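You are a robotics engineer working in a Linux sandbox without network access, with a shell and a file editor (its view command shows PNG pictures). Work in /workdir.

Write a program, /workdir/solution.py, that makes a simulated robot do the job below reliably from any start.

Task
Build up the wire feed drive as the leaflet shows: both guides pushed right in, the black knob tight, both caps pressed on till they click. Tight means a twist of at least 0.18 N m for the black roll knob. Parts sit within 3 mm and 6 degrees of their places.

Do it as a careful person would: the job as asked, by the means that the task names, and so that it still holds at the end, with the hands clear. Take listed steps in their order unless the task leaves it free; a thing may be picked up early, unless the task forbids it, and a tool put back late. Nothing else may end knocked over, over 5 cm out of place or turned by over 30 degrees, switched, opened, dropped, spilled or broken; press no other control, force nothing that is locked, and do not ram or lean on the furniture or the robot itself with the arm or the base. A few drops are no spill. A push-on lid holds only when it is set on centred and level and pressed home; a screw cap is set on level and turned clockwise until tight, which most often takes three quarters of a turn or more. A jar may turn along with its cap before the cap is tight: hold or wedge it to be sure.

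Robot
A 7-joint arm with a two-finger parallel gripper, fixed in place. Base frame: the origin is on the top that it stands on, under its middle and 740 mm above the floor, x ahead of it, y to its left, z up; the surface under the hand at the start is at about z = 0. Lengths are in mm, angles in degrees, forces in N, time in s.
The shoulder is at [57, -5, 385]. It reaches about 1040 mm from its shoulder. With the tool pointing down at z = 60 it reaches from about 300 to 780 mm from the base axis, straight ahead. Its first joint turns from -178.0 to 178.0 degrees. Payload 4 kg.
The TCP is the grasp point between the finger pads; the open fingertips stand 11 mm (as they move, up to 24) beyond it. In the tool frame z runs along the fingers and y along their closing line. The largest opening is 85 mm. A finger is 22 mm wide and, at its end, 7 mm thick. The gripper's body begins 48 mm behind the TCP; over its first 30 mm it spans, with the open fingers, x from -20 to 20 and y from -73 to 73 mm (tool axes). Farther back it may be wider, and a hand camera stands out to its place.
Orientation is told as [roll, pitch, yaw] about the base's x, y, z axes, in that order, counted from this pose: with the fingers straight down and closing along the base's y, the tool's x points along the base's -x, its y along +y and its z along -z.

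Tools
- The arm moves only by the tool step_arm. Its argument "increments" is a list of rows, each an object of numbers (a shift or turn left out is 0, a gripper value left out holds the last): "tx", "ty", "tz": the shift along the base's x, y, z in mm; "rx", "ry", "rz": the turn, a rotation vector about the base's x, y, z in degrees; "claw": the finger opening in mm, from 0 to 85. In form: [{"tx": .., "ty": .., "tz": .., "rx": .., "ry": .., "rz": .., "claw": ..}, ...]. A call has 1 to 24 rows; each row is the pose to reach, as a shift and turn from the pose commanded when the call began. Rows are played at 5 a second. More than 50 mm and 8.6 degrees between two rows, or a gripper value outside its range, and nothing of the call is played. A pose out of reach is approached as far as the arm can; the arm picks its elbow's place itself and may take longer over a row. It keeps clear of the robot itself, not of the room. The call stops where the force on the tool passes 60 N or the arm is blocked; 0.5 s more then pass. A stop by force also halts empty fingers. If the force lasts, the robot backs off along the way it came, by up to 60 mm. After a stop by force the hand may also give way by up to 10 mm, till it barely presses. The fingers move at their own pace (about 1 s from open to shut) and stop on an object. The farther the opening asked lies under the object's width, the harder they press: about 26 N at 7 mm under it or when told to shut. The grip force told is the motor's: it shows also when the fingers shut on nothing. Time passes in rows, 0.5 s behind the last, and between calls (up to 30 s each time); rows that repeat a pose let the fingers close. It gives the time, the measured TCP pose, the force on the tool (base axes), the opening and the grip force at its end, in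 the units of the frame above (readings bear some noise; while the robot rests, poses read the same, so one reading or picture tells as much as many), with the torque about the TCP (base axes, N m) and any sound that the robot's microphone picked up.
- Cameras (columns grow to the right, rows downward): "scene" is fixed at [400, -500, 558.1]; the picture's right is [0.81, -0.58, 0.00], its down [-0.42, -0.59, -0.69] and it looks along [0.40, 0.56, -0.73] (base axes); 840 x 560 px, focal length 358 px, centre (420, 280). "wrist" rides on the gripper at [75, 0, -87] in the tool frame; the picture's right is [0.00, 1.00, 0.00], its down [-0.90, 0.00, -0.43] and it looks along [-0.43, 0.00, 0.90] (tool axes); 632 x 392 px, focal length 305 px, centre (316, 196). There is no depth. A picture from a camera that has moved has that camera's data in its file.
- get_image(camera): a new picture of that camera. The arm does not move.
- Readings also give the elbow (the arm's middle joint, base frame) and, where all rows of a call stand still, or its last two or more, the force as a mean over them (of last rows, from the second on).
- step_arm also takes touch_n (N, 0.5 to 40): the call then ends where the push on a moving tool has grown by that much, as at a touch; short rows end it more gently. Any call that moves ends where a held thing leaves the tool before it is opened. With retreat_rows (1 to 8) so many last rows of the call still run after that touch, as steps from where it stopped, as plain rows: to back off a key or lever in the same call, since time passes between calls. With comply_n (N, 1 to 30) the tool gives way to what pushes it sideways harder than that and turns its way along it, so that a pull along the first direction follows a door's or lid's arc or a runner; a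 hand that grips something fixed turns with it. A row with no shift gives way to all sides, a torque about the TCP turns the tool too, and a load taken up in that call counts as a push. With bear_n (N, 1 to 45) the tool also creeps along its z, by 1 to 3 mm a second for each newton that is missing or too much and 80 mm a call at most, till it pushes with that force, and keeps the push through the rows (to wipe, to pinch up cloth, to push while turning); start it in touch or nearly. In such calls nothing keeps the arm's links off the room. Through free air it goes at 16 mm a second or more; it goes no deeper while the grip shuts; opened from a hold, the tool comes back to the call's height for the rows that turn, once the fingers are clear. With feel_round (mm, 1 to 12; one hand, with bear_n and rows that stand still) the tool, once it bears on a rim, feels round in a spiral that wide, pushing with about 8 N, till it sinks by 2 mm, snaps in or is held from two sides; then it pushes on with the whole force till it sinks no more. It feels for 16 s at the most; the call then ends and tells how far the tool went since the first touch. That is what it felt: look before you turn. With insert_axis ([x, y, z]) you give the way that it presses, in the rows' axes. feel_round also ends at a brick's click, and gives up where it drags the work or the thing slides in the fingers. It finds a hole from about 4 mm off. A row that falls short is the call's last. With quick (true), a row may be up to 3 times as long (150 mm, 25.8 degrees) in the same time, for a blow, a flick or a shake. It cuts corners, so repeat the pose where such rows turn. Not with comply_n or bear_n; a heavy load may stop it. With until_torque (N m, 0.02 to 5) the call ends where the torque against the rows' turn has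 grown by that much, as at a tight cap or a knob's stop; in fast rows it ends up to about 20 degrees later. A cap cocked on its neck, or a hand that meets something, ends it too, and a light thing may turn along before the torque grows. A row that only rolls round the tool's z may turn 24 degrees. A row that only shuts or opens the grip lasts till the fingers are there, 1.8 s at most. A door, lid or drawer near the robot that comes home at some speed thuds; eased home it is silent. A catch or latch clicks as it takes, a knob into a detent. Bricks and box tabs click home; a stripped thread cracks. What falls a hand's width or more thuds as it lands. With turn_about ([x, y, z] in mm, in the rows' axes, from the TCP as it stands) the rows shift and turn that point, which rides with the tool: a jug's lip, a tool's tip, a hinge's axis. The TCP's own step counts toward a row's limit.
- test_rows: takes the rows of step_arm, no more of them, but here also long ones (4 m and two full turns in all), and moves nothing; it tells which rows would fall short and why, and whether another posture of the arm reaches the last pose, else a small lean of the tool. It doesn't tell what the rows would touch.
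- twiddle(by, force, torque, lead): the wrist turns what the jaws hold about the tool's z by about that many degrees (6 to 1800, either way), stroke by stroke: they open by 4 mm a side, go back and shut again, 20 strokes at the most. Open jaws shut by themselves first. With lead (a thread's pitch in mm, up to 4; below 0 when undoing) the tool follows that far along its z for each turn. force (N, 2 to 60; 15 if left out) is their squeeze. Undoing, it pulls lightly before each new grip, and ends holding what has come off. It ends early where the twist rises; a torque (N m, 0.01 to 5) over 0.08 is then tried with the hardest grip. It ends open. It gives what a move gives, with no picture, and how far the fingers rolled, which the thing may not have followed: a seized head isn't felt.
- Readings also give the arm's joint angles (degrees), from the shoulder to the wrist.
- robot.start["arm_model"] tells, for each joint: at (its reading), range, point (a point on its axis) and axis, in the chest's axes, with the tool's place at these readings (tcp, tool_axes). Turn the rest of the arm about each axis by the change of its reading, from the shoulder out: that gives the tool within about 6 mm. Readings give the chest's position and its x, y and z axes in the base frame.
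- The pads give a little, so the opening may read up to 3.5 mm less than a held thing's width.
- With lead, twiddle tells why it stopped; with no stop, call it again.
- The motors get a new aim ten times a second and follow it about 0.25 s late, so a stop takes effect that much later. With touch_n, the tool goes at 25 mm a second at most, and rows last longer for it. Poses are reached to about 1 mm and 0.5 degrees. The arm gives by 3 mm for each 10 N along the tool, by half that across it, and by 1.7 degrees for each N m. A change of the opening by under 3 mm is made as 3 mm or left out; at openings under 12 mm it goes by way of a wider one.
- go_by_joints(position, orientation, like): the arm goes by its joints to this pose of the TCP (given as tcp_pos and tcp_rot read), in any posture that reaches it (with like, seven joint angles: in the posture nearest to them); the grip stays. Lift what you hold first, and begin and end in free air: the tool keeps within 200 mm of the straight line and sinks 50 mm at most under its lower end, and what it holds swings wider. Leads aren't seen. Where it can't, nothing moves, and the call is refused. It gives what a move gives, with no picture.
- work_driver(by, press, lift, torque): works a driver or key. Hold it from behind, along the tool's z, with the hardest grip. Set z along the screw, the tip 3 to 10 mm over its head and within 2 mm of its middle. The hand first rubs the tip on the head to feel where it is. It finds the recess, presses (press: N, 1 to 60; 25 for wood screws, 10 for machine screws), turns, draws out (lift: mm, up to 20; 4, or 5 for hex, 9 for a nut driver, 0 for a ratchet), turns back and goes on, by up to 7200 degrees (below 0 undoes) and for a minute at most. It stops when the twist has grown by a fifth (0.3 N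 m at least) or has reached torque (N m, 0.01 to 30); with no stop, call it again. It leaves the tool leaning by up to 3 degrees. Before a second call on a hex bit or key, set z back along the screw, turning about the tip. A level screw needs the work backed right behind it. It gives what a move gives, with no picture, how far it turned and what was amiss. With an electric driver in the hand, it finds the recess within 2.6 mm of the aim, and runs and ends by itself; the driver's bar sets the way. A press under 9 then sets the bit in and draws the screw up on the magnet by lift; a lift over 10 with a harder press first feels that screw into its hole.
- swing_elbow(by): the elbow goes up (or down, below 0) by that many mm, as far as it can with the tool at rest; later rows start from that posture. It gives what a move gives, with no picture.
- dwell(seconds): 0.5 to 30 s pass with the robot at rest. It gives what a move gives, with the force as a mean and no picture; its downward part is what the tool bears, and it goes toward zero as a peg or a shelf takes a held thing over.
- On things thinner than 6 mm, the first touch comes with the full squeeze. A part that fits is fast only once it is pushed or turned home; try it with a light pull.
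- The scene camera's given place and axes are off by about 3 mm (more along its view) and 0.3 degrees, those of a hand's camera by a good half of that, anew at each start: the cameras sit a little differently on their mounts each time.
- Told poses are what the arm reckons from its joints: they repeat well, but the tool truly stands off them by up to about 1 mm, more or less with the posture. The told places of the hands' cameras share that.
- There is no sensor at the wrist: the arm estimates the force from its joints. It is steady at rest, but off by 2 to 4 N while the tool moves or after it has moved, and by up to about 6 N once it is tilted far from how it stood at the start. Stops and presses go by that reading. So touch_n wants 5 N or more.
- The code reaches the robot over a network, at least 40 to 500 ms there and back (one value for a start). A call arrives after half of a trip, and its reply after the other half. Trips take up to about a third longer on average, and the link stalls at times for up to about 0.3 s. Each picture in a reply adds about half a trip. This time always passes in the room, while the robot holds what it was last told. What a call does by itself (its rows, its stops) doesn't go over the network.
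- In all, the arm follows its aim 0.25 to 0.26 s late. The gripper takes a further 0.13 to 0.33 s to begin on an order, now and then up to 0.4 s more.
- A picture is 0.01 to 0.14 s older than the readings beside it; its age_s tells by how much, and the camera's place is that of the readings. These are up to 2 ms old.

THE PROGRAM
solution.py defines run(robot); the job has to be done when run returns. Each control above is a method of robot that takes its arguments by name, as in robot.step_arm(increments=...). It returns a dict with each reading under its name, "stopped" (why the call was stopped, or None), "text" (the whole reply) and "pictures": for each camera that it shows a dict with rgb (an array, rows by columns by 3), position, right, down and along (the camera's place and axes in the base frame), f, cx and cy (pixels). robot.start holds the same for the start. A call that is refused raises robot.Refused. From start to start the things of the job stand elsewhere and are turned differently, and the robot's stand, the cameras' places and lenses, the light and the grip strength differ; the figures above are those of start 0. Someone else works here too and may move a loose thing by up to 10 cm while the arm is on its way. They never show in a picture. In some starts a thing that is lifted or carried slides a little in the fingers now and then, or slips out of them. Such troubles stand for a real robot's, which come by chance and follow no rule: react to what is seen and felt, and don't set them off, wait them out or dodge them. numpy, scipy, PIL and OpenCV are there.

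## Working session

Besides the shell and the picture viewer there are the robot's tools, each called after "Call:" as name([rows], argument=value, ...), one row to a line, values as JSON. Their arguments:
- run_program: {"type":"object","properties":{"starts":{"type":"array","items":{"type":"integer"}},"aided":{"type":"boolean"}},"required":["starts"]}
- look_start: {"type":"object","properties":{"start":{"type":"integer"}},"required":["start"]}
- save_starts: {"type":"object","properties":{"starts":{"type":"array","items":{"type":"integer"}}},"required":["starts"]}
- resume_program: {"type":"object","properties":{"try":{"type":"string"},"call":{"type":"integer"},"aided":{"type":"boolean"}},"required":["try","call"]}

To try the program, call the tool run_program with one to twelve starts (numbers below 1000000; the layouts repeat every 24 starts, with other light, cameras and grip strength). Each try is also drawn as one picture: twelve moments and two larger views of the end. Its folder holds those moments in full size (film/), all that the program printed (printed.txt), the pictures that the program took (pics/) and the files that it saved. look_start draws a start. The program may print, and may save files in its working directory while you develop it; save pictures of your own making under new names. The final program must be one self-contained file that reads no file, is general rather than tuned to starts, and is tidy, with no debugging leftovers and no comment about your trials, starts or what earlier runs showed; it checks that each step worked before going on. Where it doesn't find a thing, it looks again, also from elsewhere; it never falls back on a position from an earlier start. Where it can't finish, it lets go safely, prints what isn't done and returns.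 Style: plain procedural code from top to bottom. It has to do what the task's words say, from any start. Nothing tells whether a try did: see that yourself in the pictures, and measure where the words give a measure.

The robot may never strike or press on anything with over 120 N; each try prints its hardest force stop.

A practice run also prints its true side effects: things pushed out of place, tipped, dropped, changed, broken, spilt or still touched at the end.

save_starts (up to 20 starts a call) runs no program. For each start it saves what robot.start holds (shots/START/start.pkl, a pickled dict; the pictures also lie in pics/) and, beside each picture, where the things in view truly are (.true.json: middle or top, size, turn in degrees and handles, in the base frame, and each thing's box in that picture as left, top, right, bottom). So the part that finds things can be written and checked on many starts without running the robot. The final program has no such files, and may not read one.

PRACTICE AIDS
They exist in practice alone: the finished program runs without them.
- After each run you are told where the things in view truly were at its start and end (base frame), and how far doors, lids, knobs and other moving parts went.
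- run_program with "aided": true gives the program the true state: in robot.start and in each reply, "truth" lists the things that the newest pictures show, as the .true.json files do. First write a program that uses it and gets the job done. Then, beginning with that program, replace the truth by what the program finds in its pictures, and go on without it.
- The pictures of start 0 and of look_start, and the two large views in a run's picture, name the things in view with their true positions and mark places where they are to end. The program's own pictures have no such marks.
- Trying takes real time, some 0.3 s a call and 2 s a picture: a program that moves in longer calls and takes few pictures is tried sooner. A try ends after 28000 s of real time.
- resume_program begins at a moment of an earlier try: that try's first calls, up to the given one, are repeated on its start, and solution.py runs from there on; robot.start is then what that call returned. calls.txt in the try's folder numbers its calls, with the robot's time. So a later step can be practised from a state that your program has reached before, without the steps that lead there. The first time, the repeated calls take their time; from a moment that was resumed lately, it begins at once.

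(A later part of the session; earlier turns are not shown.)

```bash
cd /workdir; cat src/60_job.py
```

```text
# ---------------------------------------------------------------- taking a part

def step_back():
    """Draws the hand up and away from whatever is near it."""
    if job.tool[2, 3] < 150:
        move(job.aim @ shift(z=-HOVER))


def lose(name):
    job.lost[name] = job.parts.pop(name)[:3, 3]


def take(name, least):
    """Picks a part up from where it was last seen, if its edges agree that well; False if it has to be planned anew."""
    part = job.parts[name]
    grip = choose_grip(name, part)
    if grip is None or grip.room < -4.5:
        lose(name)
        raise RuntimeError("the fingers can't get at it")
    pose = part @ grip.pose
    set_claw(grip.opening)
    travel(pose @ shift(z=-HOVER), pose)
    found = examine([look()], name, part, 7)
    if found.seen < 0.3:
        view = look_at(middle_of(name, part), 220)
        found = examine([view], name, part, 7) if view else found
        travel(pose @ shift(z=-HOVER), pose)
    if found.seen < 0.25 or found.edges < least or merit(found) < 0.6 * least:
        lose(name)
        return False
    job.parts[name], pose = found.pose, found.pose @ grip.pose
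    if norm(turn_between(part, found.pose)) > 12 or hand_clearance(pose, grip.opening, name) < min(grip.room, 2) - 1:
        return False
    move(pose @ shift(z=-35))
    move(pose, step=4, touch_n=8)
    miss = place(inv(job.tool), pose[:3, 3])
    if miss[2] < 2.5:
        set_claw(0)
    if miss[2] >= 2.5 or not -2.5 - grip.play < job.opening - grip.width < 2.5:
        job.failed_grips.append(part @ grip.pose)
        set_claw(grip.opening)
        step_back()
        lose(name)
        return False
    job.held, job.grip, job.in_hand = name, grip, shift(miss[0], 0, miss[2]) @ inv(grip.pose)
    del job.parts[name]
    lifts = shift(z=35) @ job.aim, job.aim @ shift(z=-45)
    move(max(lifts, key=lambda lift: min(hand_clearance(lift, grip.width), 0)), step=12)
    return True


def let_go(pose, gap):
    """Opens the fingers by a gap on each side; the part then has this pose."""
    name, job.held = job.held, None
    job.parts[name] = pose
    set_claw(job.opening + 2 * gap)
    step_back()


def set_down():
    """Leaves the held part at a free spot of the mat."""
    spot = free_spot(job.held)
    pose = spot @ inv(job.in_hand)
    travel(shift(z=30) @ pose, pose)
    move(shift(z=-5) @ pose, step=3, touch_n=6)
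    let_go(spot, 7)


def fetch(name):
    """Ends with the part in the hand, held as its seat needs it."""
    least = 0.5
    for _ in range(9):
        if name not in job.parts:
            job.parts[name], least = search(name), 0.25
        if take(name, least):
            if job.grip.tier == 0:
                return
            set_down()
            least = 0.5
    raise RuntimeError("no grip on it suits its seat")


# ---------------------------------------------------------------- fitting a part

LEAD_IN = {"drive roll": 24, "black knob": 12, "pressure arm": 33, "red cap": 9, "pressure roller": 22,
           "yellow cap": 9, "tensioner": 19}  # the height over its seat at which a part meets its pin
STANDS_PROUD = {"black knob": 7.5, "red cap": 4.5, "yellow cap": 4.5}  # until it is screwed or pressed home
ROLLS = {"blue guide": (0, 10, 18), "brass guide": (0,)}  # leaning about the far guide's axis gains reach
ON_AXLE = ("pressure roller", "yellow cap")
HEAD, CAP = 24, 16  # the length of a guide's head and the height of a cap


def seat_of(name):
    if name in ON_AXLE:
        return job.housing @ SEATS["pressure arm"] @ spin(z=job.arm_turn) @ inv(SEATS["pressure arm"]) @ SEATS[name]
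    return job.housing @ SEATS[name]


def take_bearings(view):
    """Refines the housing's pose, and the turn of its arm, as they show from where the hand now is."""
    found = fit([view], LABELS, job.housing, (1.5, 1.5, 1, 0, 0, 0))
    if convincing(found, 0.45):
        job.housing = found.pose
    if "pressure arm" in job.placed:
        seat = seat_of("pressure arm")
        found = fit([view], LOOKS["pressure arm"], seat @ spin(z=job.arm_turn), (0, 0, 0, 0, 0, 6), frame=seat)
        if found.seen > 0.4 and found.edges > 0.35:
            job.arm_turn = heading(inv(seat) @ found.pose)


def check_grip(view):
    """Measures whether the held part has turned in the fingers or slid down between them."""
    name, tool = job.held, view.mount @ inv(job.camera)
    frame = tool @ shift(*job.in_hand[:3, 3])
    turn = {"pressure arm": 3, "drive roll": 8}.get(name, 0)
    found = fit([view], LOOKS[name], tool @ job.in_hand, (4, 0.6, 0, 0, 0, turn), frame)
    sunk = 0
    if found.edges < (0.35 if name == "black knob" else 0.45) or abs(place(inv(frame), found.pose[:3, 3])[0]) > 1.3:
        least = max(0.9 * found.edges, 0.5)
        found = fit([view], LOOKS[name], tool @ shift(z=4) @ job.in_hand, (0.4, 0.6, 6, 0, 0, turn), frame)
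        sunk = place(inv(frame), found.pose[:3, 3])[2]
        if found.edges < least or sunk < 0:
            raise RuntimeError("it has shifted in the fingers")
    job.in_hand = shift(z=sunk) @ job.in_hand @ spin(z=heading(inv(tool @ job.in_hand) @ found.pose))
    view.hand |= cover(view, [place(tool @ job.in_hand, skin(solid, 4) * 1.05) for solid in SOLIDS[name]])


def reachable(frame, stances, tool, offset):
    """The first stance in a frame at which the arm can hold this tool pose, and also wait at an offset from it."""
    for stance in stances:
        if posture(frame @ offset @ stance @ tool, frame @ stance @ tool) is not None:
            return stance
    raise RuntimeError("its seat is out of reach")


def bring(name, offset):
    """Carries the held part to an offset from its seat, looks, and gives the tool's pose at the seat."""
    turns, symmetry = SEAT_TURNS[name]
    stances = [spin(x=roll) @ spin(z=turn - job.grip.turn) for roll, turn in product(ROLLS.get(name, [0]), turns)
               if wrap(turn - job.grip.turn, symmetry) == 0]
    stance = reachable(seat_of(name), stances, inv(job.in_hand), offset)
    travel(*(seat_of(name) @ each @ stance @ inv(job.in_hand) for each in (offset, np.eye(4))))
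    view = look()
    check_grip(view)
    take_bearings(view)
    return seat_of(name) @ stance @ inv(job.in_hand)


def put_on_pin(name):
    """Lowers the held part onto its pin and lets go of it once it is down."""
    lead_in, enough = LEAD_IN[name], STANDS_PROUD.get(name, 1.2)
    for attempt in range(3):
        pose = bring(name, shift(z=max(lead_in + 14, 38)))
        move(shift(z=lead_in + 10) @ pose)
        move(shift(z=lead_in + 2.5) @ pose, step=2.5, touch_n=8)
        aside = shift(*0.6 * (pose[:2, 3] - job.tool[:2, 3]))
        move(aside @ shift(z=-2) @ pose, step=2.5, touch_n=8)
        if job.tool[2, 3] - pose[2, 3] > enough and attempt:
            move(job.aim, bear_n=11, feel_round=2.5, rest=2)
        if job.tool[2, 3] - pose[2, 3] < enough and norm(job.tool[:2, 3] - pose[:2, 3]) < 3:
            return let_go(seat_of(name), 2.5)
        move(shift(z=pose[2, 3] + lead_in + 10 - job.tool[2, 3]) @ job.aim, step=4)
    raise RuntimeError("it won't go onto its pin")


def put_in_bore(name):
    """Slides the held guide into its bore as far as the grip allows and lets go of it."""
    for _ in range(2):
        pose = bring(name, shift(-42, 0, 35))
        way = seat_of(name)[:3, 0]
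        move(shift(*-42 * way) @ shift(z=12) @ pose)
        move(shift(*-42 * way) @ pose, step=3, touch_n=8)
        aside = 0.6 * (pose[:3, 3] - 42 * way - job.tool[:3, 3])
        move(shift(*aside - 24 * way) @ pose, step=2.5, touch_n=7)
        left = (pose[:3, 3] - job.tool[:3, 3]) @ way
        if left < 33.5 and left - press(way, 24, left) < 20:
            return let_go(seat_of(name), 2)
        move(shift(*-45 * way) @ pose, step=5)
    raise RuntimeError("it won't go into its bore")


def sighted(name, view):
    """Fits a part that should be at its seat; tells how far it stands proud, or None if it doesn't show."""
    seat = seat_of(name) @ spin(z=job.arm_turn * (name == "pressure arm"))
    if name in RACK:
        found, axis = fit([view], LOOKS[name], seat @ shift(-10), (14, 0.7, 0, 0, 0, 0)), [-1, 0, 0]
    else:
        leeway = 0.5, 0.5, 7, 0, 0, 0 if SEAT_TURNS[name][1] == 15 else 4
        found, axis = fit([view], LOOKS[name], seat @ shift(z=4), leeway, frame=seat), [0, 0, 1]
    edges, colour = (0.3, 0.65) if name in RACK else (0.34, 0.75) if name == "black knob" else (0.55, 0.75)
    if found.seen > 0.3 and found.edges > edges and found.colour > colour:
        return place(inv(seat), found.pose[:3, 3]) @ axis
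    return None


def inspect(name):
    """Looks a part over at its seat, if need be from several sides, and tells how far it stands proud."""
    for lean in (None, 25, 0):
        view = look() if lean is None else look_at(seat_of(name)[:3, 3], 180, lean=lean)
        if view:
            take_bearings(view)
            proud = sighted(name, view)
            if proud is not None:
                return proud
    job.placed.remove(name)
    lose(name)
    raise RuntimeError("it isn't at its seat")


def approach(frame, turns, tip, opening, offset, rolls=(0,)):
    """Brings the empty hand to an offset from the pose that has its fingertips at a point of a frame; gives that pose."""
    tool = shift(z=fingertip(opening)) @ DOWN
    stances = [spin(x=roll) @ shift(*tip) @ spin(z=turn) for roll, turn in product(rolls, turns)]
    pose = reachable(frame, stances, tool, offset) @ tool
    set_claw(opening)
    travel(frame @ offset @ pose, frame @ pose)
    return frame @ pose


def push_guide(name, proud):
    """Pushes a guide right in with the shut fingers against its head."""
    way, behind = seat_of(name)[:3, 0], max(proud, 0) + 7
    pose = approach(seat_of(name), (180, 0), (-HEAD - 11, 0, -5), 0, shift(-behind, 0, 40), ROLLS[name])
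    move(shift(*-behind * way) @ pose, step=5, touch_n=8)
    move(shift(*2 * way) @ pose, step=2.5, touch_n=6)
    for force in (24, 45):
        left = (pose[:3, 3] - job.tool[:3, 3]) @ way
        left -= press(way, force, left + 2.5)
        if left < 0.8:
            break
    move(shift(*-5 * way) @ job.aim)
    step_back()
    if left > 1.5:
        raise RuntimeError("it won't go right in")


def press_cap(name, proud):
    """Presses on a cap with the shut fingers till it clicks."""
    pose = approach(seat_of(name), (90, 270, 0, 180), (0, 0, CAP), 0, shift(z=proud + 12))
    move(shift(z=-2) @ pose, step=2.5, touch_n=6)
    press(np.array([0, 0, -1.0]), 52, job.tool[2, 3] - pose[2, 3] + 2.5)
    step_back()
    if not job.clicked:
        raise RuntimeError("it didn't click")


def tighten_knob():
    """Turns the knob clockwise until it has twice withstood a twist well above the one asked for."""
    firm = 0
    for _ in range(8):
        pose = approach(seat_of("black knob"), (90, 0, 180), (0, 0, 13.5), 40, shift(z=35))
        move(pose, step=3, touch_n=8)
        reply = note(job.robot.twiddle(by=1800, torque=0.4, lead=1.0))
        job.aim = job.tool
        step_back()
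        if "nothing" in str(reply["stopped"]):
            raise RuntimeError("the fingers didn't close on it")
        stalled = abs(reply["fingers rolled"]) < 80 * reply["strokes"]
        firm += stalled or "twist" in str(reply["stopped"]) or "too hard" in str(reply["stopped"])
        if firm == 2:
            return
    raise RuntimeError("it doesn't get tight")


def straighten_arm():
    """Closes the fingers on the arm's fork where that belongs, which swings the arm into line."""
    for _ in range(3):
        if -0.8 < job.arm_turn < 0.45:
            return
        opening = min(28 + 4.5 * abs(job.arm_turn), 60)
        pose = approach(seat_of("pressure arm") @ spin(z=-0.15), (180, 0), (127, 0, 31), opening, shift(z=45))
        move(pose, step=4, touch_n=8)
        set_claw(0)
        set_claw(opening)
        step_back()
        take_bearings(look())


def mount(name):
    """One step of the leaflet: the part is fetched, put in its place, made fast and looked over."""
    if job.held:
        step_back()
        set_down()
        lose(name)
    if name not in job.placed:
        if "pressure arm" in job.placed and name != "red cap":
            straighten_arm()
        fetch(name)
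        job.clicked = False
        if name in RACK:
            put_in_bore(name)
        else:
            put_on_pin(name)
        job.placed.append(name)
    proud = inspect(name)
    if name in RACK:
        push_guide(name, proud)
    elif name == "black knob":
        tighten_knob()
    elif name in STANDS_PROUD:
        press_cap(name, proud)
    if name in RACK or name in STANDS_PROUD:
        proud = inspect(name)
    if proud > 3.5:
        raise RuntimeError("it stands proud of its seat")


def clear_hand():
    """Puts down whatever is still held and lifts the open hand clear."""
    try:
        if job.held:
            set_down()
    except RuntimeError:
        if job.held:
            move(shift(z=-job.tool[2, 3]) @ job.aim, step=10, touch_n=6)
            let_go(job.tool @ job.in_hand, 7)
    move(shift(z=max(240 - job.tool[2, 3], 0)) @ job.aim)
    set_claw(85)


def carry_out(title, step, *arguments):
    """Does one step of the job, beginning it anew after a mishap; tells whether it is done."""
    patience = 6
    while patience > 0:
        try:
            step(*arguments)
            return True
        except (RuntimeError, job.robot.Refused) as trouble:
            print(f"{title}: {trouble}")
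            patience -= 0.4 if "slipped" in str(trouble) else 1
    return False


def run(robot):
    job.robot, job.arm_model, job.chest = robot, robot.start["arm_model"], robot.start["chest position"]
    job.housing, job.leaflets, job.survey, job.parts, job.placed = None, [], [], {}, []
    job.lost, job.tried, job.failed_grips = {}, [], []
    job.held, job.clicked, job.arm_turn = None, False, 0.0
    job.offset, job.correction, job.mat = np.eye(4), np.eye(4), np.array([4.8, 4.97, 4.65])
    note(robot.start)
    job.aim = job.tool
    job.camera = inv(job.tool) @ camera_pose(robot.start["pictures"]["wrist"])
    left = list(SEATS)
    if carry_out("housing", find_housing) and carry_out("survey", survey):
        for name in SEATS:
            if carry_out(name, mount, name):
                left.remove(name)
            elif name not in job.placed:
                break
    carry_out("hand", clear_hand)
    print(f"Not done: {', '.join(left)}." if left else "The wire feed drive is built up.")
```

```bash
cd /workdir; cat src/30_vision.py; cat dev/log.py; cat mk.sh; ls dev runs | head -150
```

```text
# ---------------------------------------------------------------- how the things look

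def lathe(*profile, x=0.0, y=0.0):
    """Points of a body that is round about an upright axis; the profile lists radius and height."""
    turn = np.radians(np.arange(0, 360, 7.5))
    return np.vstack([np.c_[x + r * np.cos(turn), y + r * np.sin(turn), z + 0 * turn] for r, z in profile])


def rod(*profile, z=0.0):
    """The same about a level axis along x."""
    return lathe(*profile)[:, [2, 0, 1]] + [0, 0, z]


def slab(xs, ys, zs):
    return np.array(list(product(xs, ys, zs)), float)


def cap_look(colour, radius):
    return [(colour, lathe((radius, 0), (radius, 13), (radius - 2, 16))), (TOP, lathe((radius - 2, 16))),
            (UNDER, lathe((radius, 0)))]


def both_faces(*rims):
    """The rims on the top of a wheel, and their twins on its underside."""
    return [(TOP, rim) for rim in rims] + [(UNDER, rim * [1, 1, -1] + [0, 0, 12]) for rim in rims]


def guide_look(colour):
    return [(colour, rod((6.5, -24), (7.5, -23), (7.5, -0.3))), (colour, rod((5, 0), (5, 28), (2.3, 35.7)))]


# Each colour is a stretch in the plane of log(red / green) and log(blue / green), counted from the mat's.
COLOURS = {
    "mat": ((-0.04, 0.04), (0.1, -0.16)), "yellow": ((0.22, -0.28), (0.55, -1.4)),
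    "plain": ((0.14, 0.32), (0.5, -0.2)), "blue": ((-0.1, 0.6), (-0.45, 0.9)), "red": ((0.68, 0.05), (1.5, -0.3)),
}
# A look is a list of convex shapes: bodies, each with its colour, and rims that show from one side.
RIMS = TOP, UNDER = "top", "under"
LABELS = [("blue", slab((-49, -31), (-7, 7), [89.7])), ("yellow", slab((31, 49), (-7, 7), [89.7]))]
LOOKS = {
    "drive roll": [("plain", lathe((19.9, 0.8), (19.9, 11.2))),
                   *both_faces(lathe((19.8, 11.4)), slab((-6.2, 6.2), (-6.2, 6.2), [12]))],
    "black knob": [("black", lathe((11, 7), (14.6, 10.5), (14.6, 23))), ("black", lathe((11, 0), (11, 7))),
                   (TOP, lathe((14.2, 24))), (UNDER, lathe((11, 0)))],
    "blue guide": guide_look("blue"),
    "brass guide": guide_look("yellow"),
    "pressure arm": [("plain", slab((0, 138), (-8, 8), (0, 10))), ("plain", lathe((11, 0), (11, 23))),
                     ("plain", np.r_[lathe((9, 0), (9, 10), x=55, y=-16.5), slab((35, 75), [-8], (0, 10))]),
                     ("plain", slab((116, 138), (-8, 8), (0, 39))),
                     (TOP, lathe((10.8, 23.3))), (TOP, lathe((5.2, 24))), (UNDER, lathe((5.2, 0)))],
    "red cap": cap_look("red", 11),
    "pressure roller": [("plain", lathe((14.9, 0.7), (14.9, 11.3))),
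                        *both_faces(*map(lathe, ((5.2, 11.3), (8, 12), (11.8, 12), (14.9, 11.4))))],
    "yellow cap": cap_look("yellow", 9),
    "tensioner": [("red", rod((9.9, 91.6), (9.9, 115), z=10)), ("plain", rod((7, 73.5), (7, 91), z=10)),
                  ("plain", rod((3, 9), (3, 74), z=10)), ("plain", lathe((9, 0), (9, 20))),
                  (TOP, lathe((9, 20))), (TOP, lathe((4.2, 20)))],
}
BORES = {"black knob": (3.2, 24), "red cap": (3.4, 16), "yellow cap": (3.4, 16)}  # the bore's radius, the part's height


# ---------------------------------------------------------------- pictures

def project(view, points):
    """The pixels at which a view shows these points."""
    rays = place(inv(view.mount @ job.correction), points)
    return rays[..., :2] / np.maximum(rays[..., 2:], 1) * view.focus + view.middle


def sample(image, pixels):
    """An image's values at a grid of pixels; zero outside it."""
    return cv2.remap(image, pixels.astype(np.float32), None, cv2.INTER_LINEAR)


def cover(view, shapes):
    """Which pixels of a view these convex shapes take up."""
    mask = np.zeros(view.hand.shape, np.uint8)
    for points in shapes:
        points = points[place(inv(view.mount), points)[:, 2] > 8]
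        if len(points):
            cv2.fillConvexPoly(mask, cv2.convexHull(np.rint(project(view, points) * 8).astype(np.int32)), 1, shift=3)
    return mask > 0


def camera_pose(picture):
    pose = shift(*picture["position"])
    pose[:3, :3] = Rotation.from_matrix(np.transpose([picture[axis] for axis in ("right", "down", "along")])).as_matrix()
    return pose


def study(picture, tool, opening):
    """A view: a wrist picture with its colours, its edges and what the hand hides in it."""
    rgb = picture["rgb"].astype(np.float32)
    view = SimpleNamespace(mount=job.offset @ camera_pose(picture), tool=tool, hand=np.zeros(rgb.shape[:2], bool),
                           focus=picture["f"], middle=np.array([picture["cx"], picture["cy"]]) - 0.5)
    half, tip = opening / 2, fingertip(opening)
    hand = [slab((-20, 20), (-75, 75), (-90, -52))]
    for side in (1, -1):
        hand.append(slab((-11.5, 11.5), (side * (half + 0.5), side * (half + 8)), (tip - 38, tip + 0.5)))
        hand.append(slab((-9, 9), (side * (half + 4), side * (half + 15)), (tip - 46, tip - 4)))
        hand.append(np.r_[slab((-15, 15), (side * half, side * (half + 29)), (tip - 70, tip - 44)),
                          slab((-12, 12), [side * 70], (-75, -50))])
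    view.hand = cover(view, [place(tool, points) for points in hand])

    tone = np.log(cv2.GaussianBlur(rgb, (0, 0), 0.8) + 10)
    hue = tone[..., [0, 2]] - tone[..., [1]]
    green = (hue[..., 0] < 0) & (hue[..., 1] < -0.12) & ~view.hand
    if green.mean() > 0.1:
        job.mat = np.median(tone[green], axis=0)
    tone -= job.mat
    gaps = []
    for start, end in np.array(list(COLOURS.values())):
        offset, way = tone[..., [0, 2]] - tone[..., [1]] - start, end - start
        gaps.append(norm(offset - np.clip(offset @ way / (way @ way), 0, 1)[..., None] * way, axis=2))
    gaps[0] += 0.5 * np.maximum(tone[..., 1] - 0.2, 0)  # shaded mat and pale yellow differ only in brightness
    gaps[1] += 0.3 * np.clip(-tone[..., 1], 0, 1)
    view.colours = {name: np.argmin(gaps, axis=0) == index for index, name in enumerate(COLOURS)}

    down, across = np.gradient(cv2.GaussianBlur(rgb, (0, 0), 0.7), axis=(0, 1)) / (cv2.GaussianBlur(rgb, (0, 0), 5) + 30)
    view.slopes = np.dstack([(across * across).mean(2), 2 * (across * down).mean(2), (down * down).mean(2)])
    rough = cv2.erode(view.slopes[..., 0] + view.slopes[..., 2], np.ones((2, 2))) > 0.04 ** 2
    view.colours["black"] = view.colours["plain"] & (tone[..., 1] < np.where(rough, -0.6, 0.2))
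    gleam = view.colours["plain"] & (tone[..., 1] > 0.25)  # brass shows white where it mirrors a lamp
    view.colours["yellow"] = ndimage.binary_dilation(view.colours["yellow"], iterations=5, mask=gleam)
    view.colours["yellow"] = ndimage.binary_closing(view.colours["yellow"], iterations=3)
    view.slopes[ndimage.binary_erosion(view.colours["mat"], iterations=2)] *= 0.25  # these edges are mostly shadows
    return view


def look():
    """Takes a picture with the wrist camera."""
    return study(job.robot.get_image(camera="wrist")["pictures"]["wrist"], job.tool, job.opening)


def fixtures(view):
    """Which pixels of a view the hand and the fixed things take up."""
    shapes = [place(job.housing, skin(solid, 15)) for solid in HOUSING + CRADLES]
    return view.hand | cover(view, shapes + [skin(STAND[0], 30)])


# ---------------------------------------------------------------- fitting a look to pictures

def outline(view, shapes, pose):
    """Points on the edges that a look shows in a view, and the way across the edge at each."""
    hulls, eye = [], (inv(pose) @ view.mount)[2, 3]
    for colour, points in shapes:
        if colour in RIMS and (eye > points[0, 2]) != (colour == TOP):
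            continue
        pixels = project(view, place(pose, points))
        order = cv2.convexHull(pixels.astype(np.float32), returnPoints=False)[:, 0]
        order = np.r_[order, order[0]]
        sides = np.diff(pixels[order], axis=0)
        lengths = np.maximum(norm(sides, axis=1), 1e-6)
        hulls.append((colour, points[order], pixels[order], sides[:, ::-1] * [1, -1] / lengths[:, None], lengths))
    found = []
    for colour, points, _, normals, lengths in hulls:
        marks = np.r_[0, np.cumsum(lengths)]
        at = np.linspace(0, marks[-1], int(np.clip(marks[-1] / 2.5, 12, 400)), endpoint=False) + 0.1
        spots = np.transpose([np.interp(at, marks, axis) for axis in points.T])
        across = normals[np.minimum(np.searchsorted(marks, at), len(normals)) - 1]
        beside = project(view, place(pose, spots)) + 1.5 * across
        free = np.ones(len(at), bool)
        for other, _, corners, outward, _ in hulls:
            if colour not in RIMS and other not in RIMS:
                free &= ((beside[:, None] - corners[:-1]) * outward).sum(2).max(1) > 0
        found.append(np.c_[spots, across][free])
    return np.split(np.vstack(found), [3], axis=1)


def steepness(view, pixels, across):
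    """How fast the picture changes at these pixels, each row of them in its own direction."""
    weights = np.c_[across[:, 0] ** 2, across[:, 0] * across[:, 1], across[:, 1] ** 2]
    return np.sqrt(np.maximum(np.einsum("ijk,ik->ij", sample(view.slopes, pixels), weights), 0))


def support(steep):
    return steep ** 2 / (steep ** 2 + 0.05 ** 2)


def shown(hidden, pixels):
    return sample((~hidden).astype(np.float32), pixels[None])[0] > 0.99


def nearest_edges(view, pixels, across):
    """How far across the nearest clear edge is from each pixel, and how clear it is."""
    steps = np.linspace(-3, 3, 25)
    steep = steepness(view, pixels[:, None] + steps[:, None] * across[:, None], across)
    peaks = (steep[:, 1:-1] >= steep[:, :-2]) & (steep[:, 1:-1] > steep[:, 2:])
    best = 1 + np.argmax(peaks * steep[:, 1:-1] * np.exp(-steps[1:-1] ** 2 / 5), axis=1)
    near = np.abs(steps - steps[best, None]) < 1.1
    top = steep[np.arange(len(best)), best]
    mass = near * np.maximum(steep - 0.7 * top[:, None], 0) + 1e-9 * near
    return (mass * steps).sum(1) / mass.sum(1), support(top) * peaks.any(1)


def colour_shares(views, masks, shapes, pose):
    """The share of a look's area that has the look's colours, and the share of its border that hasn't."""
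    inner, outer = [], []
    for view, hidden in zip(views, masks):
        bodies = [(view.colours[colour], cover(view, [place(pose, points)]))
                  for colour, points in shapes if colour not in RIMS]
        inner += [coloured[inside & ~hidden] for coloured, inside in bodies]
        coloured, inside = np.any(bodies, axis=0)
        near, far = (cv2.dilate(inside.astype(np.uint8), np.ones((size, size))) > 0 for size in (5, 11))
        outer.append(~coloured[far & ~near & ~hidden])
    return [sum(map(np.sum, tests)) / max(sum(map(len, tests)), 1) for tests in (inner, outer)]


def fit(views, shapes, pose, leeway, frame=None, on_table=False):
    """Shifts and turns a pose, within the leeway along and about the frame's axes, to suit the views.

    Tells the pose, the share of its edges that are in sight, and how well edges and colours agree.
    """
    if frame is None:
        frame = shift(*place(pose, np.vstack([points for _, points in shapes]).mean(0))) @ spin(z=heading(pose))
    axes = np.diag(np.array(leeway, float))[np.nonzero(leeway)]
    masks = [fixtures(view) if on_table else view.hand for view in views]

    def moved(amounts):
        change = amounts @ axes
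        return frame @ shift(*change[:3]) @ spin(*change[3:]) @ inv(frame) @ pose

    def edges(amounts):
        for view, hidden in zip(views, masks):
            spots, across = outline(view, shapes, moved(amounts))
            pixels = project(view, place(moved(amounts), spots))
            rates = [(project(view, place(moved(amounts + step), spots)) - pixels) * 10 for step in np.eye(len(axes)) / 10]
            yield view, pixels, across, np.stack(rates, axis=2), shown(hidden, pixels)

    amounts = np.zeros(len(axes))
    draws = np.random.default_rng(0).uniform(-1, 1, (3000, len(axes)))
    for width in (1, 0.25):
        total = 0
        for view, pixels, across, rates, seen in edges(amounts):
            if seen.any():
                tried = pixels[seen, None] + np.einsum("ijk,lk->ilj", rates[seen], draws * width)
                total = total + support(steepness(view, tried, across[seen]) / 1.5).sum(0)
        amounts = amounts + width * draws[np.argmax(total * (1 - 0.04 * (draws ** 2).sum(1) * width))]
    for slack in (1.5, 1.0, 0.6, 0.5, 0.5):
        rows = [(*nearest_edges(view, pixels, across), np.einsum("ijk,ij->ik", rates, across), seen)
                for view, pixels, across, rates, seen in edges(amounts)]
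        gap, clear, rate, seen = (np.concatenate(column) for column in zip(*rows))
        weight = seen * clear / (1 + (gap / slack) ** 2)
        amounts = amounts + np.linalg.solve(rate.T * weight @ rate + np.eye(len(axes)), rate.T * weight @ gap - amounts)
    colour, apart = colour_shares(views, masks, shapes, moved(amounts))
    return SimpleNamespace(pose=moved(amounts), seen=seen.mean(), colour=colour, apart=apart,
                           edges=(seen * clear * np.exp(-gap ** 4 / 2)).sum() / max(seen.sum(), 1))


def candidates(view, shapes, rest, turns, area, hidden, ground, spread=45):
    """The likeliest poses for a look, by its colours and the ground's around them, or by its edges if there is no ground.

    The area is a frame with ranges in x and y; rest is how the thing lies when not shifted or turned.
    Poses at one place differ in their turn by the spread or more.  Each comes after its score.
    """
    frame, xs, ys = area
    cell = 2.0 if ground else 1.25
    rest = shift(*-place(rest, shapes[0][1].mean(0))[:2]) @ rest
    bodies = [(colour, place(rest, points)) for colour, points in shapes if colour not in RIMS]
    reach = int(max(norm(points[:, :2], axis=1).max() for _, points in bodies) / cell) + 6
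    patches = {colour: np.zeros((2 * reach + 1,) * 2, np.uint8) for colour in dict(bodies)}
    for colour, points in bodies:
        corners = np.rint((points[:, :2] / cell + reach) * 8).astype(np.int32)
        cv2.fillConvexPoly(patches[colour], cv2.convexHull(corners), 1, shift=3)
    if ground:
        outside = cv2.distanceTransform((sum(patches.values()) == 0).astype(np.uint8), cv2.DIST_L2, 5)
        patches[ground] = (outside > 0.9) & (outside < 3.6)

    ticks = [np.arange(low - reach * cell, high + reach * cell, cell) for low, high in (xs, ys)]
    grid = np.stack(np.meshgrid(*ticks, [bodies[0][1][:, 2].mean()]), axis=-1)[:, :, 0]
    pixels = project(view, place(frame, grid))
    seen = sample((~hidden).astype(np.float32), pixels)
    maps = {colour: sample((view.colours[colour] & ~hidden).astype(np.float32), pixels) for colour in patches}
    likely = (cv2.blur(maps[bodies[0][0]], (5, 5)) > 0.3) & (cv2.blur(maps.get(ground, seen), (25, 25)) > 0.03)
    cells = np.flatnonzero(np.pad(likely[reach:-reach, reach:-reach], reach))
    places, scores, found = grid.reshape(-1, 3)[cells, :2], np.ones((len(turns), len(cells))), []
    for colour, patch in patches.items():
        spots = np.random.default_rng(0).permutation(np.argwhere(patch)[:, [1, 0, 0]] - reach)[:80]
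        for score, turn in zip(scores, turns):
            probes = cells[:, None] + np.rint(place(spin(z=turn), spots)).astype(int) @ [1, seen.shape[1], 0]
            known = 0.1 + 0.9 * seen.take(probes).mean(1)
            score *= maps[colour].take(probes).mean(1) / np.maximum(known, 0.35 if colour == ground else 0.7)
    for score, turn in zip(scores, turns if len(cells) and not ground else []):
        pose = frame @ shift(*places.mean(0)) @ spin(z=turn) @ rest
        spots, across = (each[::1 + len(each) // 70] for each in outline(view, shapes, pose))
        pixels = project(view, place(pose, spots)[:, None] + (places - places.mean(0)) @ frame[:3, :2].T)
        score *= support(steepness(view, pixels, across)).mean(0)
    while len(found) < 270 / spread and scores.max(initial=0) > 0.2:
        turn, index = np.unravel_index(np.argmax(scores), scores.shape)
        found.append((scores.max(), frame @ shift(*places[index]) @ spin(z=turns[turn]) @ rest))
        scores[np.ix_(np.abs(wrap(np.array(turns) - turns[turn])) < spread, norm(places - places[index], axis=1) < 20)] = 0
    return found


def calibrate(views):
    """Finds the housing's pose and the camera's true place on the hand from views of the labels."""
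    centres = np.array([points.mean(0) for _, points in LABELS])
    fits = [fit([view], LABELS, job.housing, (7, 7, 4, 0, 0, 4)) for view in views]
    sights = [(view, project(view, place(found.pose, centres))) for view, found in zip(views, fits)
              if found.seen > 0.8 and found.edges > 0.7]
    if len(sights) < 3:
        return False
    rough = job.housing

    def misses(amounts):
        job.correction = shift(*amounts[:3]) @ spin(*amounts[3:6])
        job.housing = rough @ shift(*amounts[6:8]) @ spin(z=amounts[8])
        gaps = [project(view, place(job.housing, centres)) - pixels for view, pixels in sights]
        return np.r_[np.ravel(gaps) / 0.25, amounts[:3] / 1.5, amounts[3:6] / 0.17]

    return np.abs(misses(least_squares(misses, np.zeros(9)).x)).max() < 6


def align_frames(views):
    """Removes the fixed shift between the camera's told places and the tool's, from views at several turns."""
    rates = np.vstack([np.c_[view.tool[:3, :3], np.eye(3, 2)] for view in views])
    gaps = np.concatenate([view.mount[:3, 3] - view.tool[:3, 3] for view in views])
    job.camera[:3, 3], stray = np.split(np.linalg.lstsq(rates, gaps, rcond=None)[0], [3])
    job.offset = shift(*-stray)
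    job.housing = job.offset @ job.housing




# ---- dev logging
import pickle, time, os
np.set_printoptions(suppress=True, linewidth=200)
SHORT={'square-bored drive roll':'drive roll','pressure arm':'pressure arm','pressure roller':'pressure roller','blue inlet guide':'blue guide','brass outlet guide':'brass guide','orange-knobbed tensioner':'tensioner','black roll knob':'black knob','red pivot cap':'red cap','yellow axle cap':'yellow cap'}
_L=open('log.txt','w'); _N=[0]; _T={}; _W={}
def log(*a):
    _L.write(' '.join(str(x) for x in a)+'\n'); _L.flush()
_print=print
def print(*a): _print(*a); log('!!!!',*a)
def _loc(p): return place(inv(job.housing),p).round(1).tolist() if job.housing is not None else np.round(p,1).tolist()
def _state():
    r=job.reply
    return f"t{r['clock']} H{_loc(job.tool[:3,3])} F{r['force']} w{r['grip_width']} {r.get('heard') or ''} {str(r.get('stopped') or '').replace('the force on the tool changed by as much as was asked','TOUCH')[:70]}"
def _harvest(r):
    for t in r.get('truth') or []:
        if t['name'] in SHORT: _T[SHORT[t['name']]]=t
    return r
def _true(n):
    t=_T.get(n)
    return '' if t is None else f"TRUE {_loc(np.array(t['centre'],float))} tool{place(inv(job.tool),t['centre']).round(1).tolist()} yaw{wrap(t['yaw']-heading(job.housing)):.0f} tilt{t['tilt']}"
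def look():
    _T.clear(); r=_harvest(job.robot.get_image(camera="wrist")); pic=r['pictures']['wrist']; _N[0]+=1
    pickle.dump(dict(pic=pic,truth=r.get('truth'),tool=job.tool,opening=job.opening,housing=job.housing,parts=dict(job.parts),held=job.held,in_hand=getattr(job,'in_hand',None),correction=job.correction,offset=job.offset,camera=job.camera,placed=list(job.placed),arm_turn=job.arm_turn,leaflets=job.leaflets),open('p%03d.pkl'%_N[0],'wb'))
    log('  look p%03d'%_N[0],_state())
    for n in list(_W):
        if n in _T: log('  DROPPED',n,'from',_W.pop(n),_true(n))
    v=study(pic,job.tool,job.opening); v.n=_N[0]; return v
_note=note
def note(r):
    n=job.held
    if 'strokes' in r: log('    twiddle',r['fingers rolled'],r['strokes'],r['moment'],str(r['stopped'])[:80])
    try: return _note(r)
    except RuntimeError:
        _W[n]=_loc(job.lost[n]); raise
_move=move
def move(pose,claw=None,step=40,rest=1,**o):
    try: return _move(pose,claw,step,rest,**o)
    finally:
        if o or step<10 or job.reply.get('stopped'): log('    move',o,'to',_loc(pose[:3,3]),_state())
def _fs(f): return f"seen{f.seen:.2f} edges{f.edges:.2f} col{f.colour:.2f} ap{f.apart:.2f}"
def _wrap(fn,show=None):
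    def w(*a,**k):
        t=time.process_time(); r=fn(*a,**k)
        if show: show(r,*a,**k)
        return r
    return w
def _enter(fn):
    def w(*a,**k):
        log(fn.__name__.upper(),*[x if isinstance(x,str) else round(x,1) for x in a if isinstance(x,(str,float))],'t%.0f cpu%.0f'%(job.reply['clock'],time.process_time())); return fn(*a,**k)
    return w
for _f in 'find_housing survey search take set_down put_on_pin put_in_bore push_guide press_cap tighten_knob straighten_arm mount'.split(): globals()[_f]=_enter(globals()[_f])
calibrate=_wrap(calibrate,lambda r,v:log('  cal',r,job.correction[:3,3].round(2),job.housing[:2,3].round(2),round(heading(job.housing),2)))
align_frames=_wrap(align_frames,lambda r,v:log('  offset',job.offset[:3,3].round(2),job.camera[:3,3].round(2)))
find_leaflet=_wrap(find_leaflet,lambda r:log('  leaflets',[(_loc(l[:3,3]),round(heading(inv(job.housing)@l))) for l in job.leaflets[1:]],'parts',{n:_loc(p[:3,3])[:2] for n,p in job.parts.items()}))
choose_grip=_wrap(choose_grip,lambda g,n,p,tiers=None:None if tiers else log('  grip',None if g is None else f"tier={g.tier} turn{g.turn} w{g.width} tilt{slant(p@g.pose@DOWN):.0f} room{g.room:.1f} open{g.opening}",'at',_loc(p[:3,3]),'slant%.0f'%slant(p)))
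examine=_wrap(examine,lambda f,v,n,p,span:log('  examine',n,_fs(f),'moved',(inv(p)@f.pose)[:2,3].round(1),'%.0f'%heading(inv(p)@f.pose),_true(n)) if span==7 else None)
def _sg(r,v,n,rests,near=None):
    if len(rests)>1 or n in job.lost: log('  sightings',n,len(v),[(_loc(f.pose[:3,3]),round(slant(f.pose)),_fs(f)) for f in sorted(r,key=merit,reverse=True)[:3]],_true(n))
sightings=_wrap(sightings,_sg)
search=_wrap(search,lambda r,n:log('  FOUND',n,_loc(middle_of(n,r)),'slant%.0f'%slant(r),'p%03d'%_N[0]))
def _shelves(n,rests,_f=found_on_shelves):
    for t,p in _f(n,rests):
        log('  shelf',n,'%.2f'%t,_loc(middle_of(n,p)),'slant%.0f'%slant(p),_true(n)); yield t,p
found_on_shelves=_shelves
_F=[None]
sighted=_wrap(sighted,lambda r,n,v:log('  SIGHTED',n,_fs(_F[0]),'proud %.1f'%(99 if r is None else r),'yaw %.1f'%heading(inv(seat_of(n))@_F[0].pose),_true(n)))
_fit=fit
def fit(views,shapes,pose,leeway,frame=None,on_table=False):
    f=_F[0]=_fit(views,shapes,pose,leeway,frame,on_table)
    import sys; who=sys._getframe(1).f_code.co_name
    if who=='check_grip':
        E=inv(frame)@f.pose@inv(pose)@frame; log('  INHAND',job.held,_fs(f),E[:3,3].round(2),turn_between(np.eye(4),E).round(1),_true(job.held))
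    if who=='take_bearings':
        E=inv(pose)@f.pose; log('  bearings',len(shapes),_fs(f),E[:3,3].round(2),'turn %.2f'%(heading(E)+(job.arm_turn if len(shapes)>2 else 0)))
    return f
_swing=swing
def swing(joints,pose,halvings=2):
    q0=np.round(job.reply['joint angles']).astype(int).tolist()
    try: return _swing(joints,pose,halvings)
    except RuntimeError:
        log('    swing FAILED from',q0,'to',joints.round().astype(int).tolist(),_loc(pose[:3,3]),'at',np.round(job.reply['joint angles']).astype(int).tolist(),turn_between(job.tool,pose).round(1),_state()); raise
    finally:
        if job.held: log('    swing',np.round(job.reply['joint angles']).astype(int).tolist(),_state())
_mount=mount; _S=[0]
def _save():
    _S[0]+=1; d=dict(vars(job)); d.pop('robot'); d['reply']={k:v for k,v in d['reply'].items() if k not in ('pictures','truth')}
    d['survey']=[SimpleNamespace(mount=v.mount,focus=v.focus,middle=v.middle,hand=v.hand,colours={'mat':v.colours['mat']}) for v in job.survey]
    import zlib; open('state%02d.z'%_S[0],'wb').write(zlib.compress(pickle.dumps(d))); log('STATE',_S[0],'t',job.reply['clock'])
def mount(name):
    _save(); _mount(name)
_run=run
def run(robot):
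    try: _run(robot)
    finally: log('END t%.0f cpu%.0f'%(job.reply['clock'],time.process_time()))
#!/bin/bash
# usage: mk.sh devfile...  -> runs offline
cat src/[1-9]*.py dev/aid.py dev/ds.py "$@" > t_$$.py && OMP_NUM_THREADS=1 OPENBLAS_NUM_THREADS=1 python t_$$.py; rm t_$$.py
dev:
_resume.py
aid.py
cal.py
ds.py
e1.py
e2.py
e3.py
e4.py
e5.py
fake.py
g1.py
lib0.py
log.py
mkresume.py
plan_test.py
rec.sh
stage.py
stage2.py
stage3.py
stats.py
t1.py
t10.py
t11.py
t12.py
t13.py
t14.py
t15.py
t16.py
t17.py
t18.py
t19.py
t2.py
t20.py
t21.py
t22.py
t23.py
t24.py
t25.py
t26.py
t27.py
t28.py
t3.py
t4.py
t5.py
t6.py
t7.py
t8.py
t9.py
x1.py
x2.py
x3.py
x4.py
x5.py

runs:
003_start5
004_start1
005_start1
006_start1
007_start1
008_start0
009_start0
010_start4
011_start4
012_start4
013_start28
014_start24
014_start26
014_start29
014_start31
015_start25
015_start26
015_start27
015_start30
015_start32
015_start34
015_start37
015_start38
016_start25
017_start25
018_start25
019_start24
019_start25
019_start26
019_start27
020_start28
020_start29
020_start31
020_start32
020_start37
020_start38
020_start40
020_start44
021_start40
022_start40
023_start27
023_start32
023_start40
023_start44
024_start27
025_start32
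025_start33
025_start35
025_start44
025_start46
025_start47
026_start32
026_start35
026_start45
026_start46
026_start47
027_start32
028_start48
028_start49
028_start50
028_start51
028_start52
028_start53
028_start54
028_start55
028_start56
028_start57
028_start58
028_start59
029_start49
029_start51
029_start52
029_start57
030_start49
030_start51
030_start52
030_start57
031_start60
031_start61
031_start62
031_start63
031_start64
031_start65
032_start62
033_start62
034_start49
034_start57
034_start61
034_start62
035_start51
035_start52
035_start62
036_start49
036_start57
```

```bash
cd /workdir; ls runs | tail -14; ls runs/037_start67 | head -30; grep -n -v "move {\|swing \[" runs/037_start67/log.txt | sed -n 1,200p | cut -c1-260 | grep -n -A28 "MOUNT brass" | head -80
```

```text
036_start57
036_start66
037_start67
037_start68
037_start69
037_start70
037_start71
037_start72
037_start73
037_start74
037_start75
037_start76
037_start77
037_start78
calls.txt
film
film.png
log.txt
p001.pkl
p002.pkl
p003.pkl
p004.pkl
p005.pkl
p006.pkl
p007.pkl
p008.pkl
p009.pkl
p010.pkl
p011.pkl
p012.pkl
p013.pkl
p014.pkl
p015.pkl
p016.pkl
p017.pkl
p018.pkl
p019.pkl
p020.pkl
p021.pkl
p022.pkl
p023.pkl
p024.pkl
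p025.pkl
p026.pkl
69:109:MOUNT brass guide t552 cpu26
70-110:TAKE brass guide 0.5 t552 cpu26
71-111:  grip tier=0 turn180 w15 tilt0 room4.2 open29 at [209.2, -47.6, 18.4] slant0
72-112:  look p022 t569.8 H[223.4, -47.2, 89.3] F[0.3, 0.1, 0.9] w28.8  
73-113:  examine brass guide seen1.00 edges0.75 col0.90 ap1.00 moved [0.3 2.4] -2 
74-116:!!!! brass guide: it slipped out of the fingers
75-117:STATE 5 t 578.4
76:118:MOUNT brass guide t578 cpu26
77-119:SEARCH brass guide t578 cpu26
78-120:  look p023 t588.4 H[205.0, 9.6, 102.8] F[0.7, 0.4, 1.4] w85.2  
79-121:  look p024 t594.4 H[198.2, 17.6, 100.2] F[0.4, 0.3, 0.7] w85.2  
80-122:  look p025 t610.8 H[5.2, -31.4, 160.2] F[0.5, 1.8, -0.3] w85.2  
81-123:  look p026 t614.9 H[-38.9, -5.7, 154.5] F[1.3, 0.8, 0.6] w85.2  
82-124:  look p027 t631.1 H[210.3, -20.6, 158.2] F[1.2, 0.4, 1.7] w85.2  
83-125:  sightings brass guide 1 [([204.3, -49.7, 18.2], 0, 'seen1.00 edges0.69 col0.92 ap1.00')] 
84-126:  look p028 t633.6 H[209.5, -20.2, 199.4] F[1.6, 1.1, 1.4] w85.2  
85-127:  sightings brass guide 1 [([203.8, -49.6, 18.2], 0, 'seen1.00 edges0.75 col0.90 ap1.00')] 
86-128:  look p029 t648.5 H[-129.8, 9.7, 218.3] F[0.1, 1.0, -0.4] w85.2  
87-129:  sightings brass guide 1 [] 
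88-130:  look p030 t652.5 H[129.9, 10.0, 218.5] F[0.4, 1.2, 0.5] w85.2  
89-131:  sightings brass guide 1 [([208.8, -50.4, 18.2], 0, 'seen0.98 edges0.67 col0.78 ap1.00')] 
90-132:  look p031 t668.4 H[224.6, -21.6, 116.9] F[1.5, 0.7, 0.6] w85.2  
91-133:  look p032 t682.3 H[186.6, -44.9, 113.5] F[1.2, 1.1, 0.7] w85.2  
92-134:  sightings brass guide 2 [([204.5, -49.8, 18.2], 0, 'seen1.00 edges0.52 col0.83 ap0.94')] 
93-135:  look p033 t688.0 H[129.8, -160.2, 219.0] F[0.6, 1.8, -1.0] w85.2  
94-136:  sightings brass guide 1 [([209.0, -47.2, 18.2], 0, 'seen1.00 edges0.61 col0.84 ap1.00')] 
95-137:  look p034 t706.1 H[223.9, -20.7, 116.6] F[0.1, 0.2, 1.3] w85.2  
96-138:  look p035 t720.1 H[186.9, -45.0, 113.5] F[0.8, 2.2, 1.3] w85.2  
97-139:  sightings brass guide 2 [([204.6, -49.9, 18.2], 0, 'seen1.00 edges0.53 col0.83 ap0.94')] 
98-140:  look p036 t726.4 H[-170.3, -160.2, 218.2] F[0.9, 1.5, 0.2] w85.2  
99-141:  sightings brass guide 1 [] 
100-142:  look p037 t729.3 H[-170.4, -310.3, 219.0] F[0.2, 1.0, 0.1] w85.2  
101-143:  sightings brass guide 1 [] 
102-144:  look p038 t745.2 H[129.9, -250.1, 218.3] F[0.6, 1.1, -0.2] w85.2  
103-145:  sightings brass guide 1 [] 
104-146:  look p039 t749.1 H[270.8, -9.5, 218.7] F[0.6, 0.0, 0.6] w85.2  
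--
118:160:MOUNT brass guide t791 cpu34
119-161:SEARCH brass guide t791 cpu34
120-162:  look p045 t808.5 H[205.2, 10.5, 103.0] F[1.7, -0.2, 1.5] w85.2  
121-163:  look p046 t814.6 H[198.3, 16.8, 100.0] F[0.5, 0.3, 0.4] w85.2  
122-164:  look p047 t831.1 H[4.8, -31.1, 159.9] F[0.2, 1.5, -0.2] w85.2  
123-165:  look p048 t835.0 H[-39.9, -6.0, 154.3] F[0.3, 1.6, 0.9] w85.2  
124-166:  look p049 t851.3 H[209.9, -20.8, 158.6] F[1.5, 1.2, -0.2] w85.2  
125-167:  sightings brass guide 1 [([204.4, -49.3, 18.2], 0, 'seen1.00 edges0.70 col0.92 ap1.00')] 
126-168:  look p050 t853.7 H[210.4, -21.2, 198.8] F[1.1, 1.1, 0.4] w85.2  
127-169:  sightings brass guide 1 [([204.1, -49.6, 18.2], 0, 'seen1.00 edges0.78 col0.90 ap1.00')] 
128-170:  look p051 t868.6 H[-130.4, 9.8, 218.2] F[0.1, -0.3, 1.1] w85.2  
129-171:  sightings brass guide 1 [] 
130-172:  look p052 t872.6 H[130.1, 9.7, 218.8] F[0.4, 1.3, 0.0] w85.2  
131-173:  sightings brass guide 1 [([208.6, -50.7, 18.2], 0, 'seen1.00 edges0.58 col0.83 ap1.00')] 
132-174:  look p053 t888.5 H[224.6, -21.1, 116.8] F[0.9, 0.2, 1.3] w85.2  
133-175:  look p054 t902.4 H[186.2, -45.6, 113.6] F[1.5, 1.2, 0.6] w85.2  
134-176:  sightings brass guide 2 [([204.3, -49.6, 18.2], 0, 'seen1.00 edges0.52 col0.82 ap0.93')] 
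135-177:  look p055 t908.1 H[129.9, -159.9, 219.1] F[0.1, 1.5, -0.4] w85.2  
136-178:  sightings brass guide 1 [([205.9, -47.2, 18.2], 0, 'seen1.00 edges0.60 col0.89 ap1.00')] 
137-179:  look p056 t912.9 H[-170.1, -160.3, 218.3] F[-0.5, 0.8, -1.2] w85.2  
138-180:  sightings brass guide 1 [] 
139-181:  look p057 t915.9 H[-170.0, -310.1, 218.9] F[0.3, 1.4, -0.6] w85.2  
140-182:  sightings brass guide 1 [] 
141-183:  look p058 t931.8 H[130.0, -250.3, 218.2] F[0.5, -0.1, 0.9] w85.2  
142-184:  sightings brass guide 1 [] 
143-185:  look p059 t935.6 H[270.3, -9.7, 218.4] F[1.7, 1.1, 1.2] w85.2  
144-186:  sightings brass guide 1 [([202.6, -50.1, 18.2], 0, 'seen1.00 edges0.79 col0.89 ap1.00')] 
145-187:  look p060 t952.9 H[-0.3, -190.3, 218.4] F[-0.7, 0.8, 0.0] w85.2  
146-188:  sightings brass guide 1 [([204.4, -49.3, 18.2], 0, 'seen1.00 edges0.50 col0.63 ap0.87')] 
--
157:199:MOUNT brass guide t978 cpu40
158-200:SEARCH brass guide t978 cpu40
159-201:  look p065 t994.9 H[205.3, 10.0, 102.7] F[0.8, 0.8, 1.5] w85.2  
160-202:  look p066 t1001.0 H[198.1, 17.1, 100.0] F[0.7, 0.0, 0.6] w85.2  
161-203:  look p067 t1017.5 H[4.6, -30.8, 160.4] F[-0.1, 0.4, -0.8] w85.2  
162-204:  look p068 t1021.5 H[-39.4, -5.6, 154.5] F[0.1, 0.8, 0.4] w85.2  
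163-205:  look p069 t1037.7 H[210.5, -20.8, 158.9] F[0.4, 0.6, 1.4] w85.2  
164-206:  sightings brass guide 1 [([204.5, -49.6, 18.2], 0, 'seen1.00 edges0.70 col0.91 ap1.00')] 
165-207:  look p070 t1040.1 H[210.0, -20.6, 198.8] F[-0.3, 0.9, 1.0] w85.2  
166-208:  sightings brass guide 1 [([204.0, -49.8, 18.2], 0, 'seen1.00 edges0.74 col0.90 ap1.00')] 
167-209:  look p071 t1055.0 H[-129.8, 10.0, 218.6] F[0.0, 1.7, -0.8] w85.2  
168-210:  sightings brass guide 1 [] 
169-211:  look p072 t1059.0 H[129.9, 9.8, 219.1] F[-0.9, 1.6, -1.1] w85.2  
```

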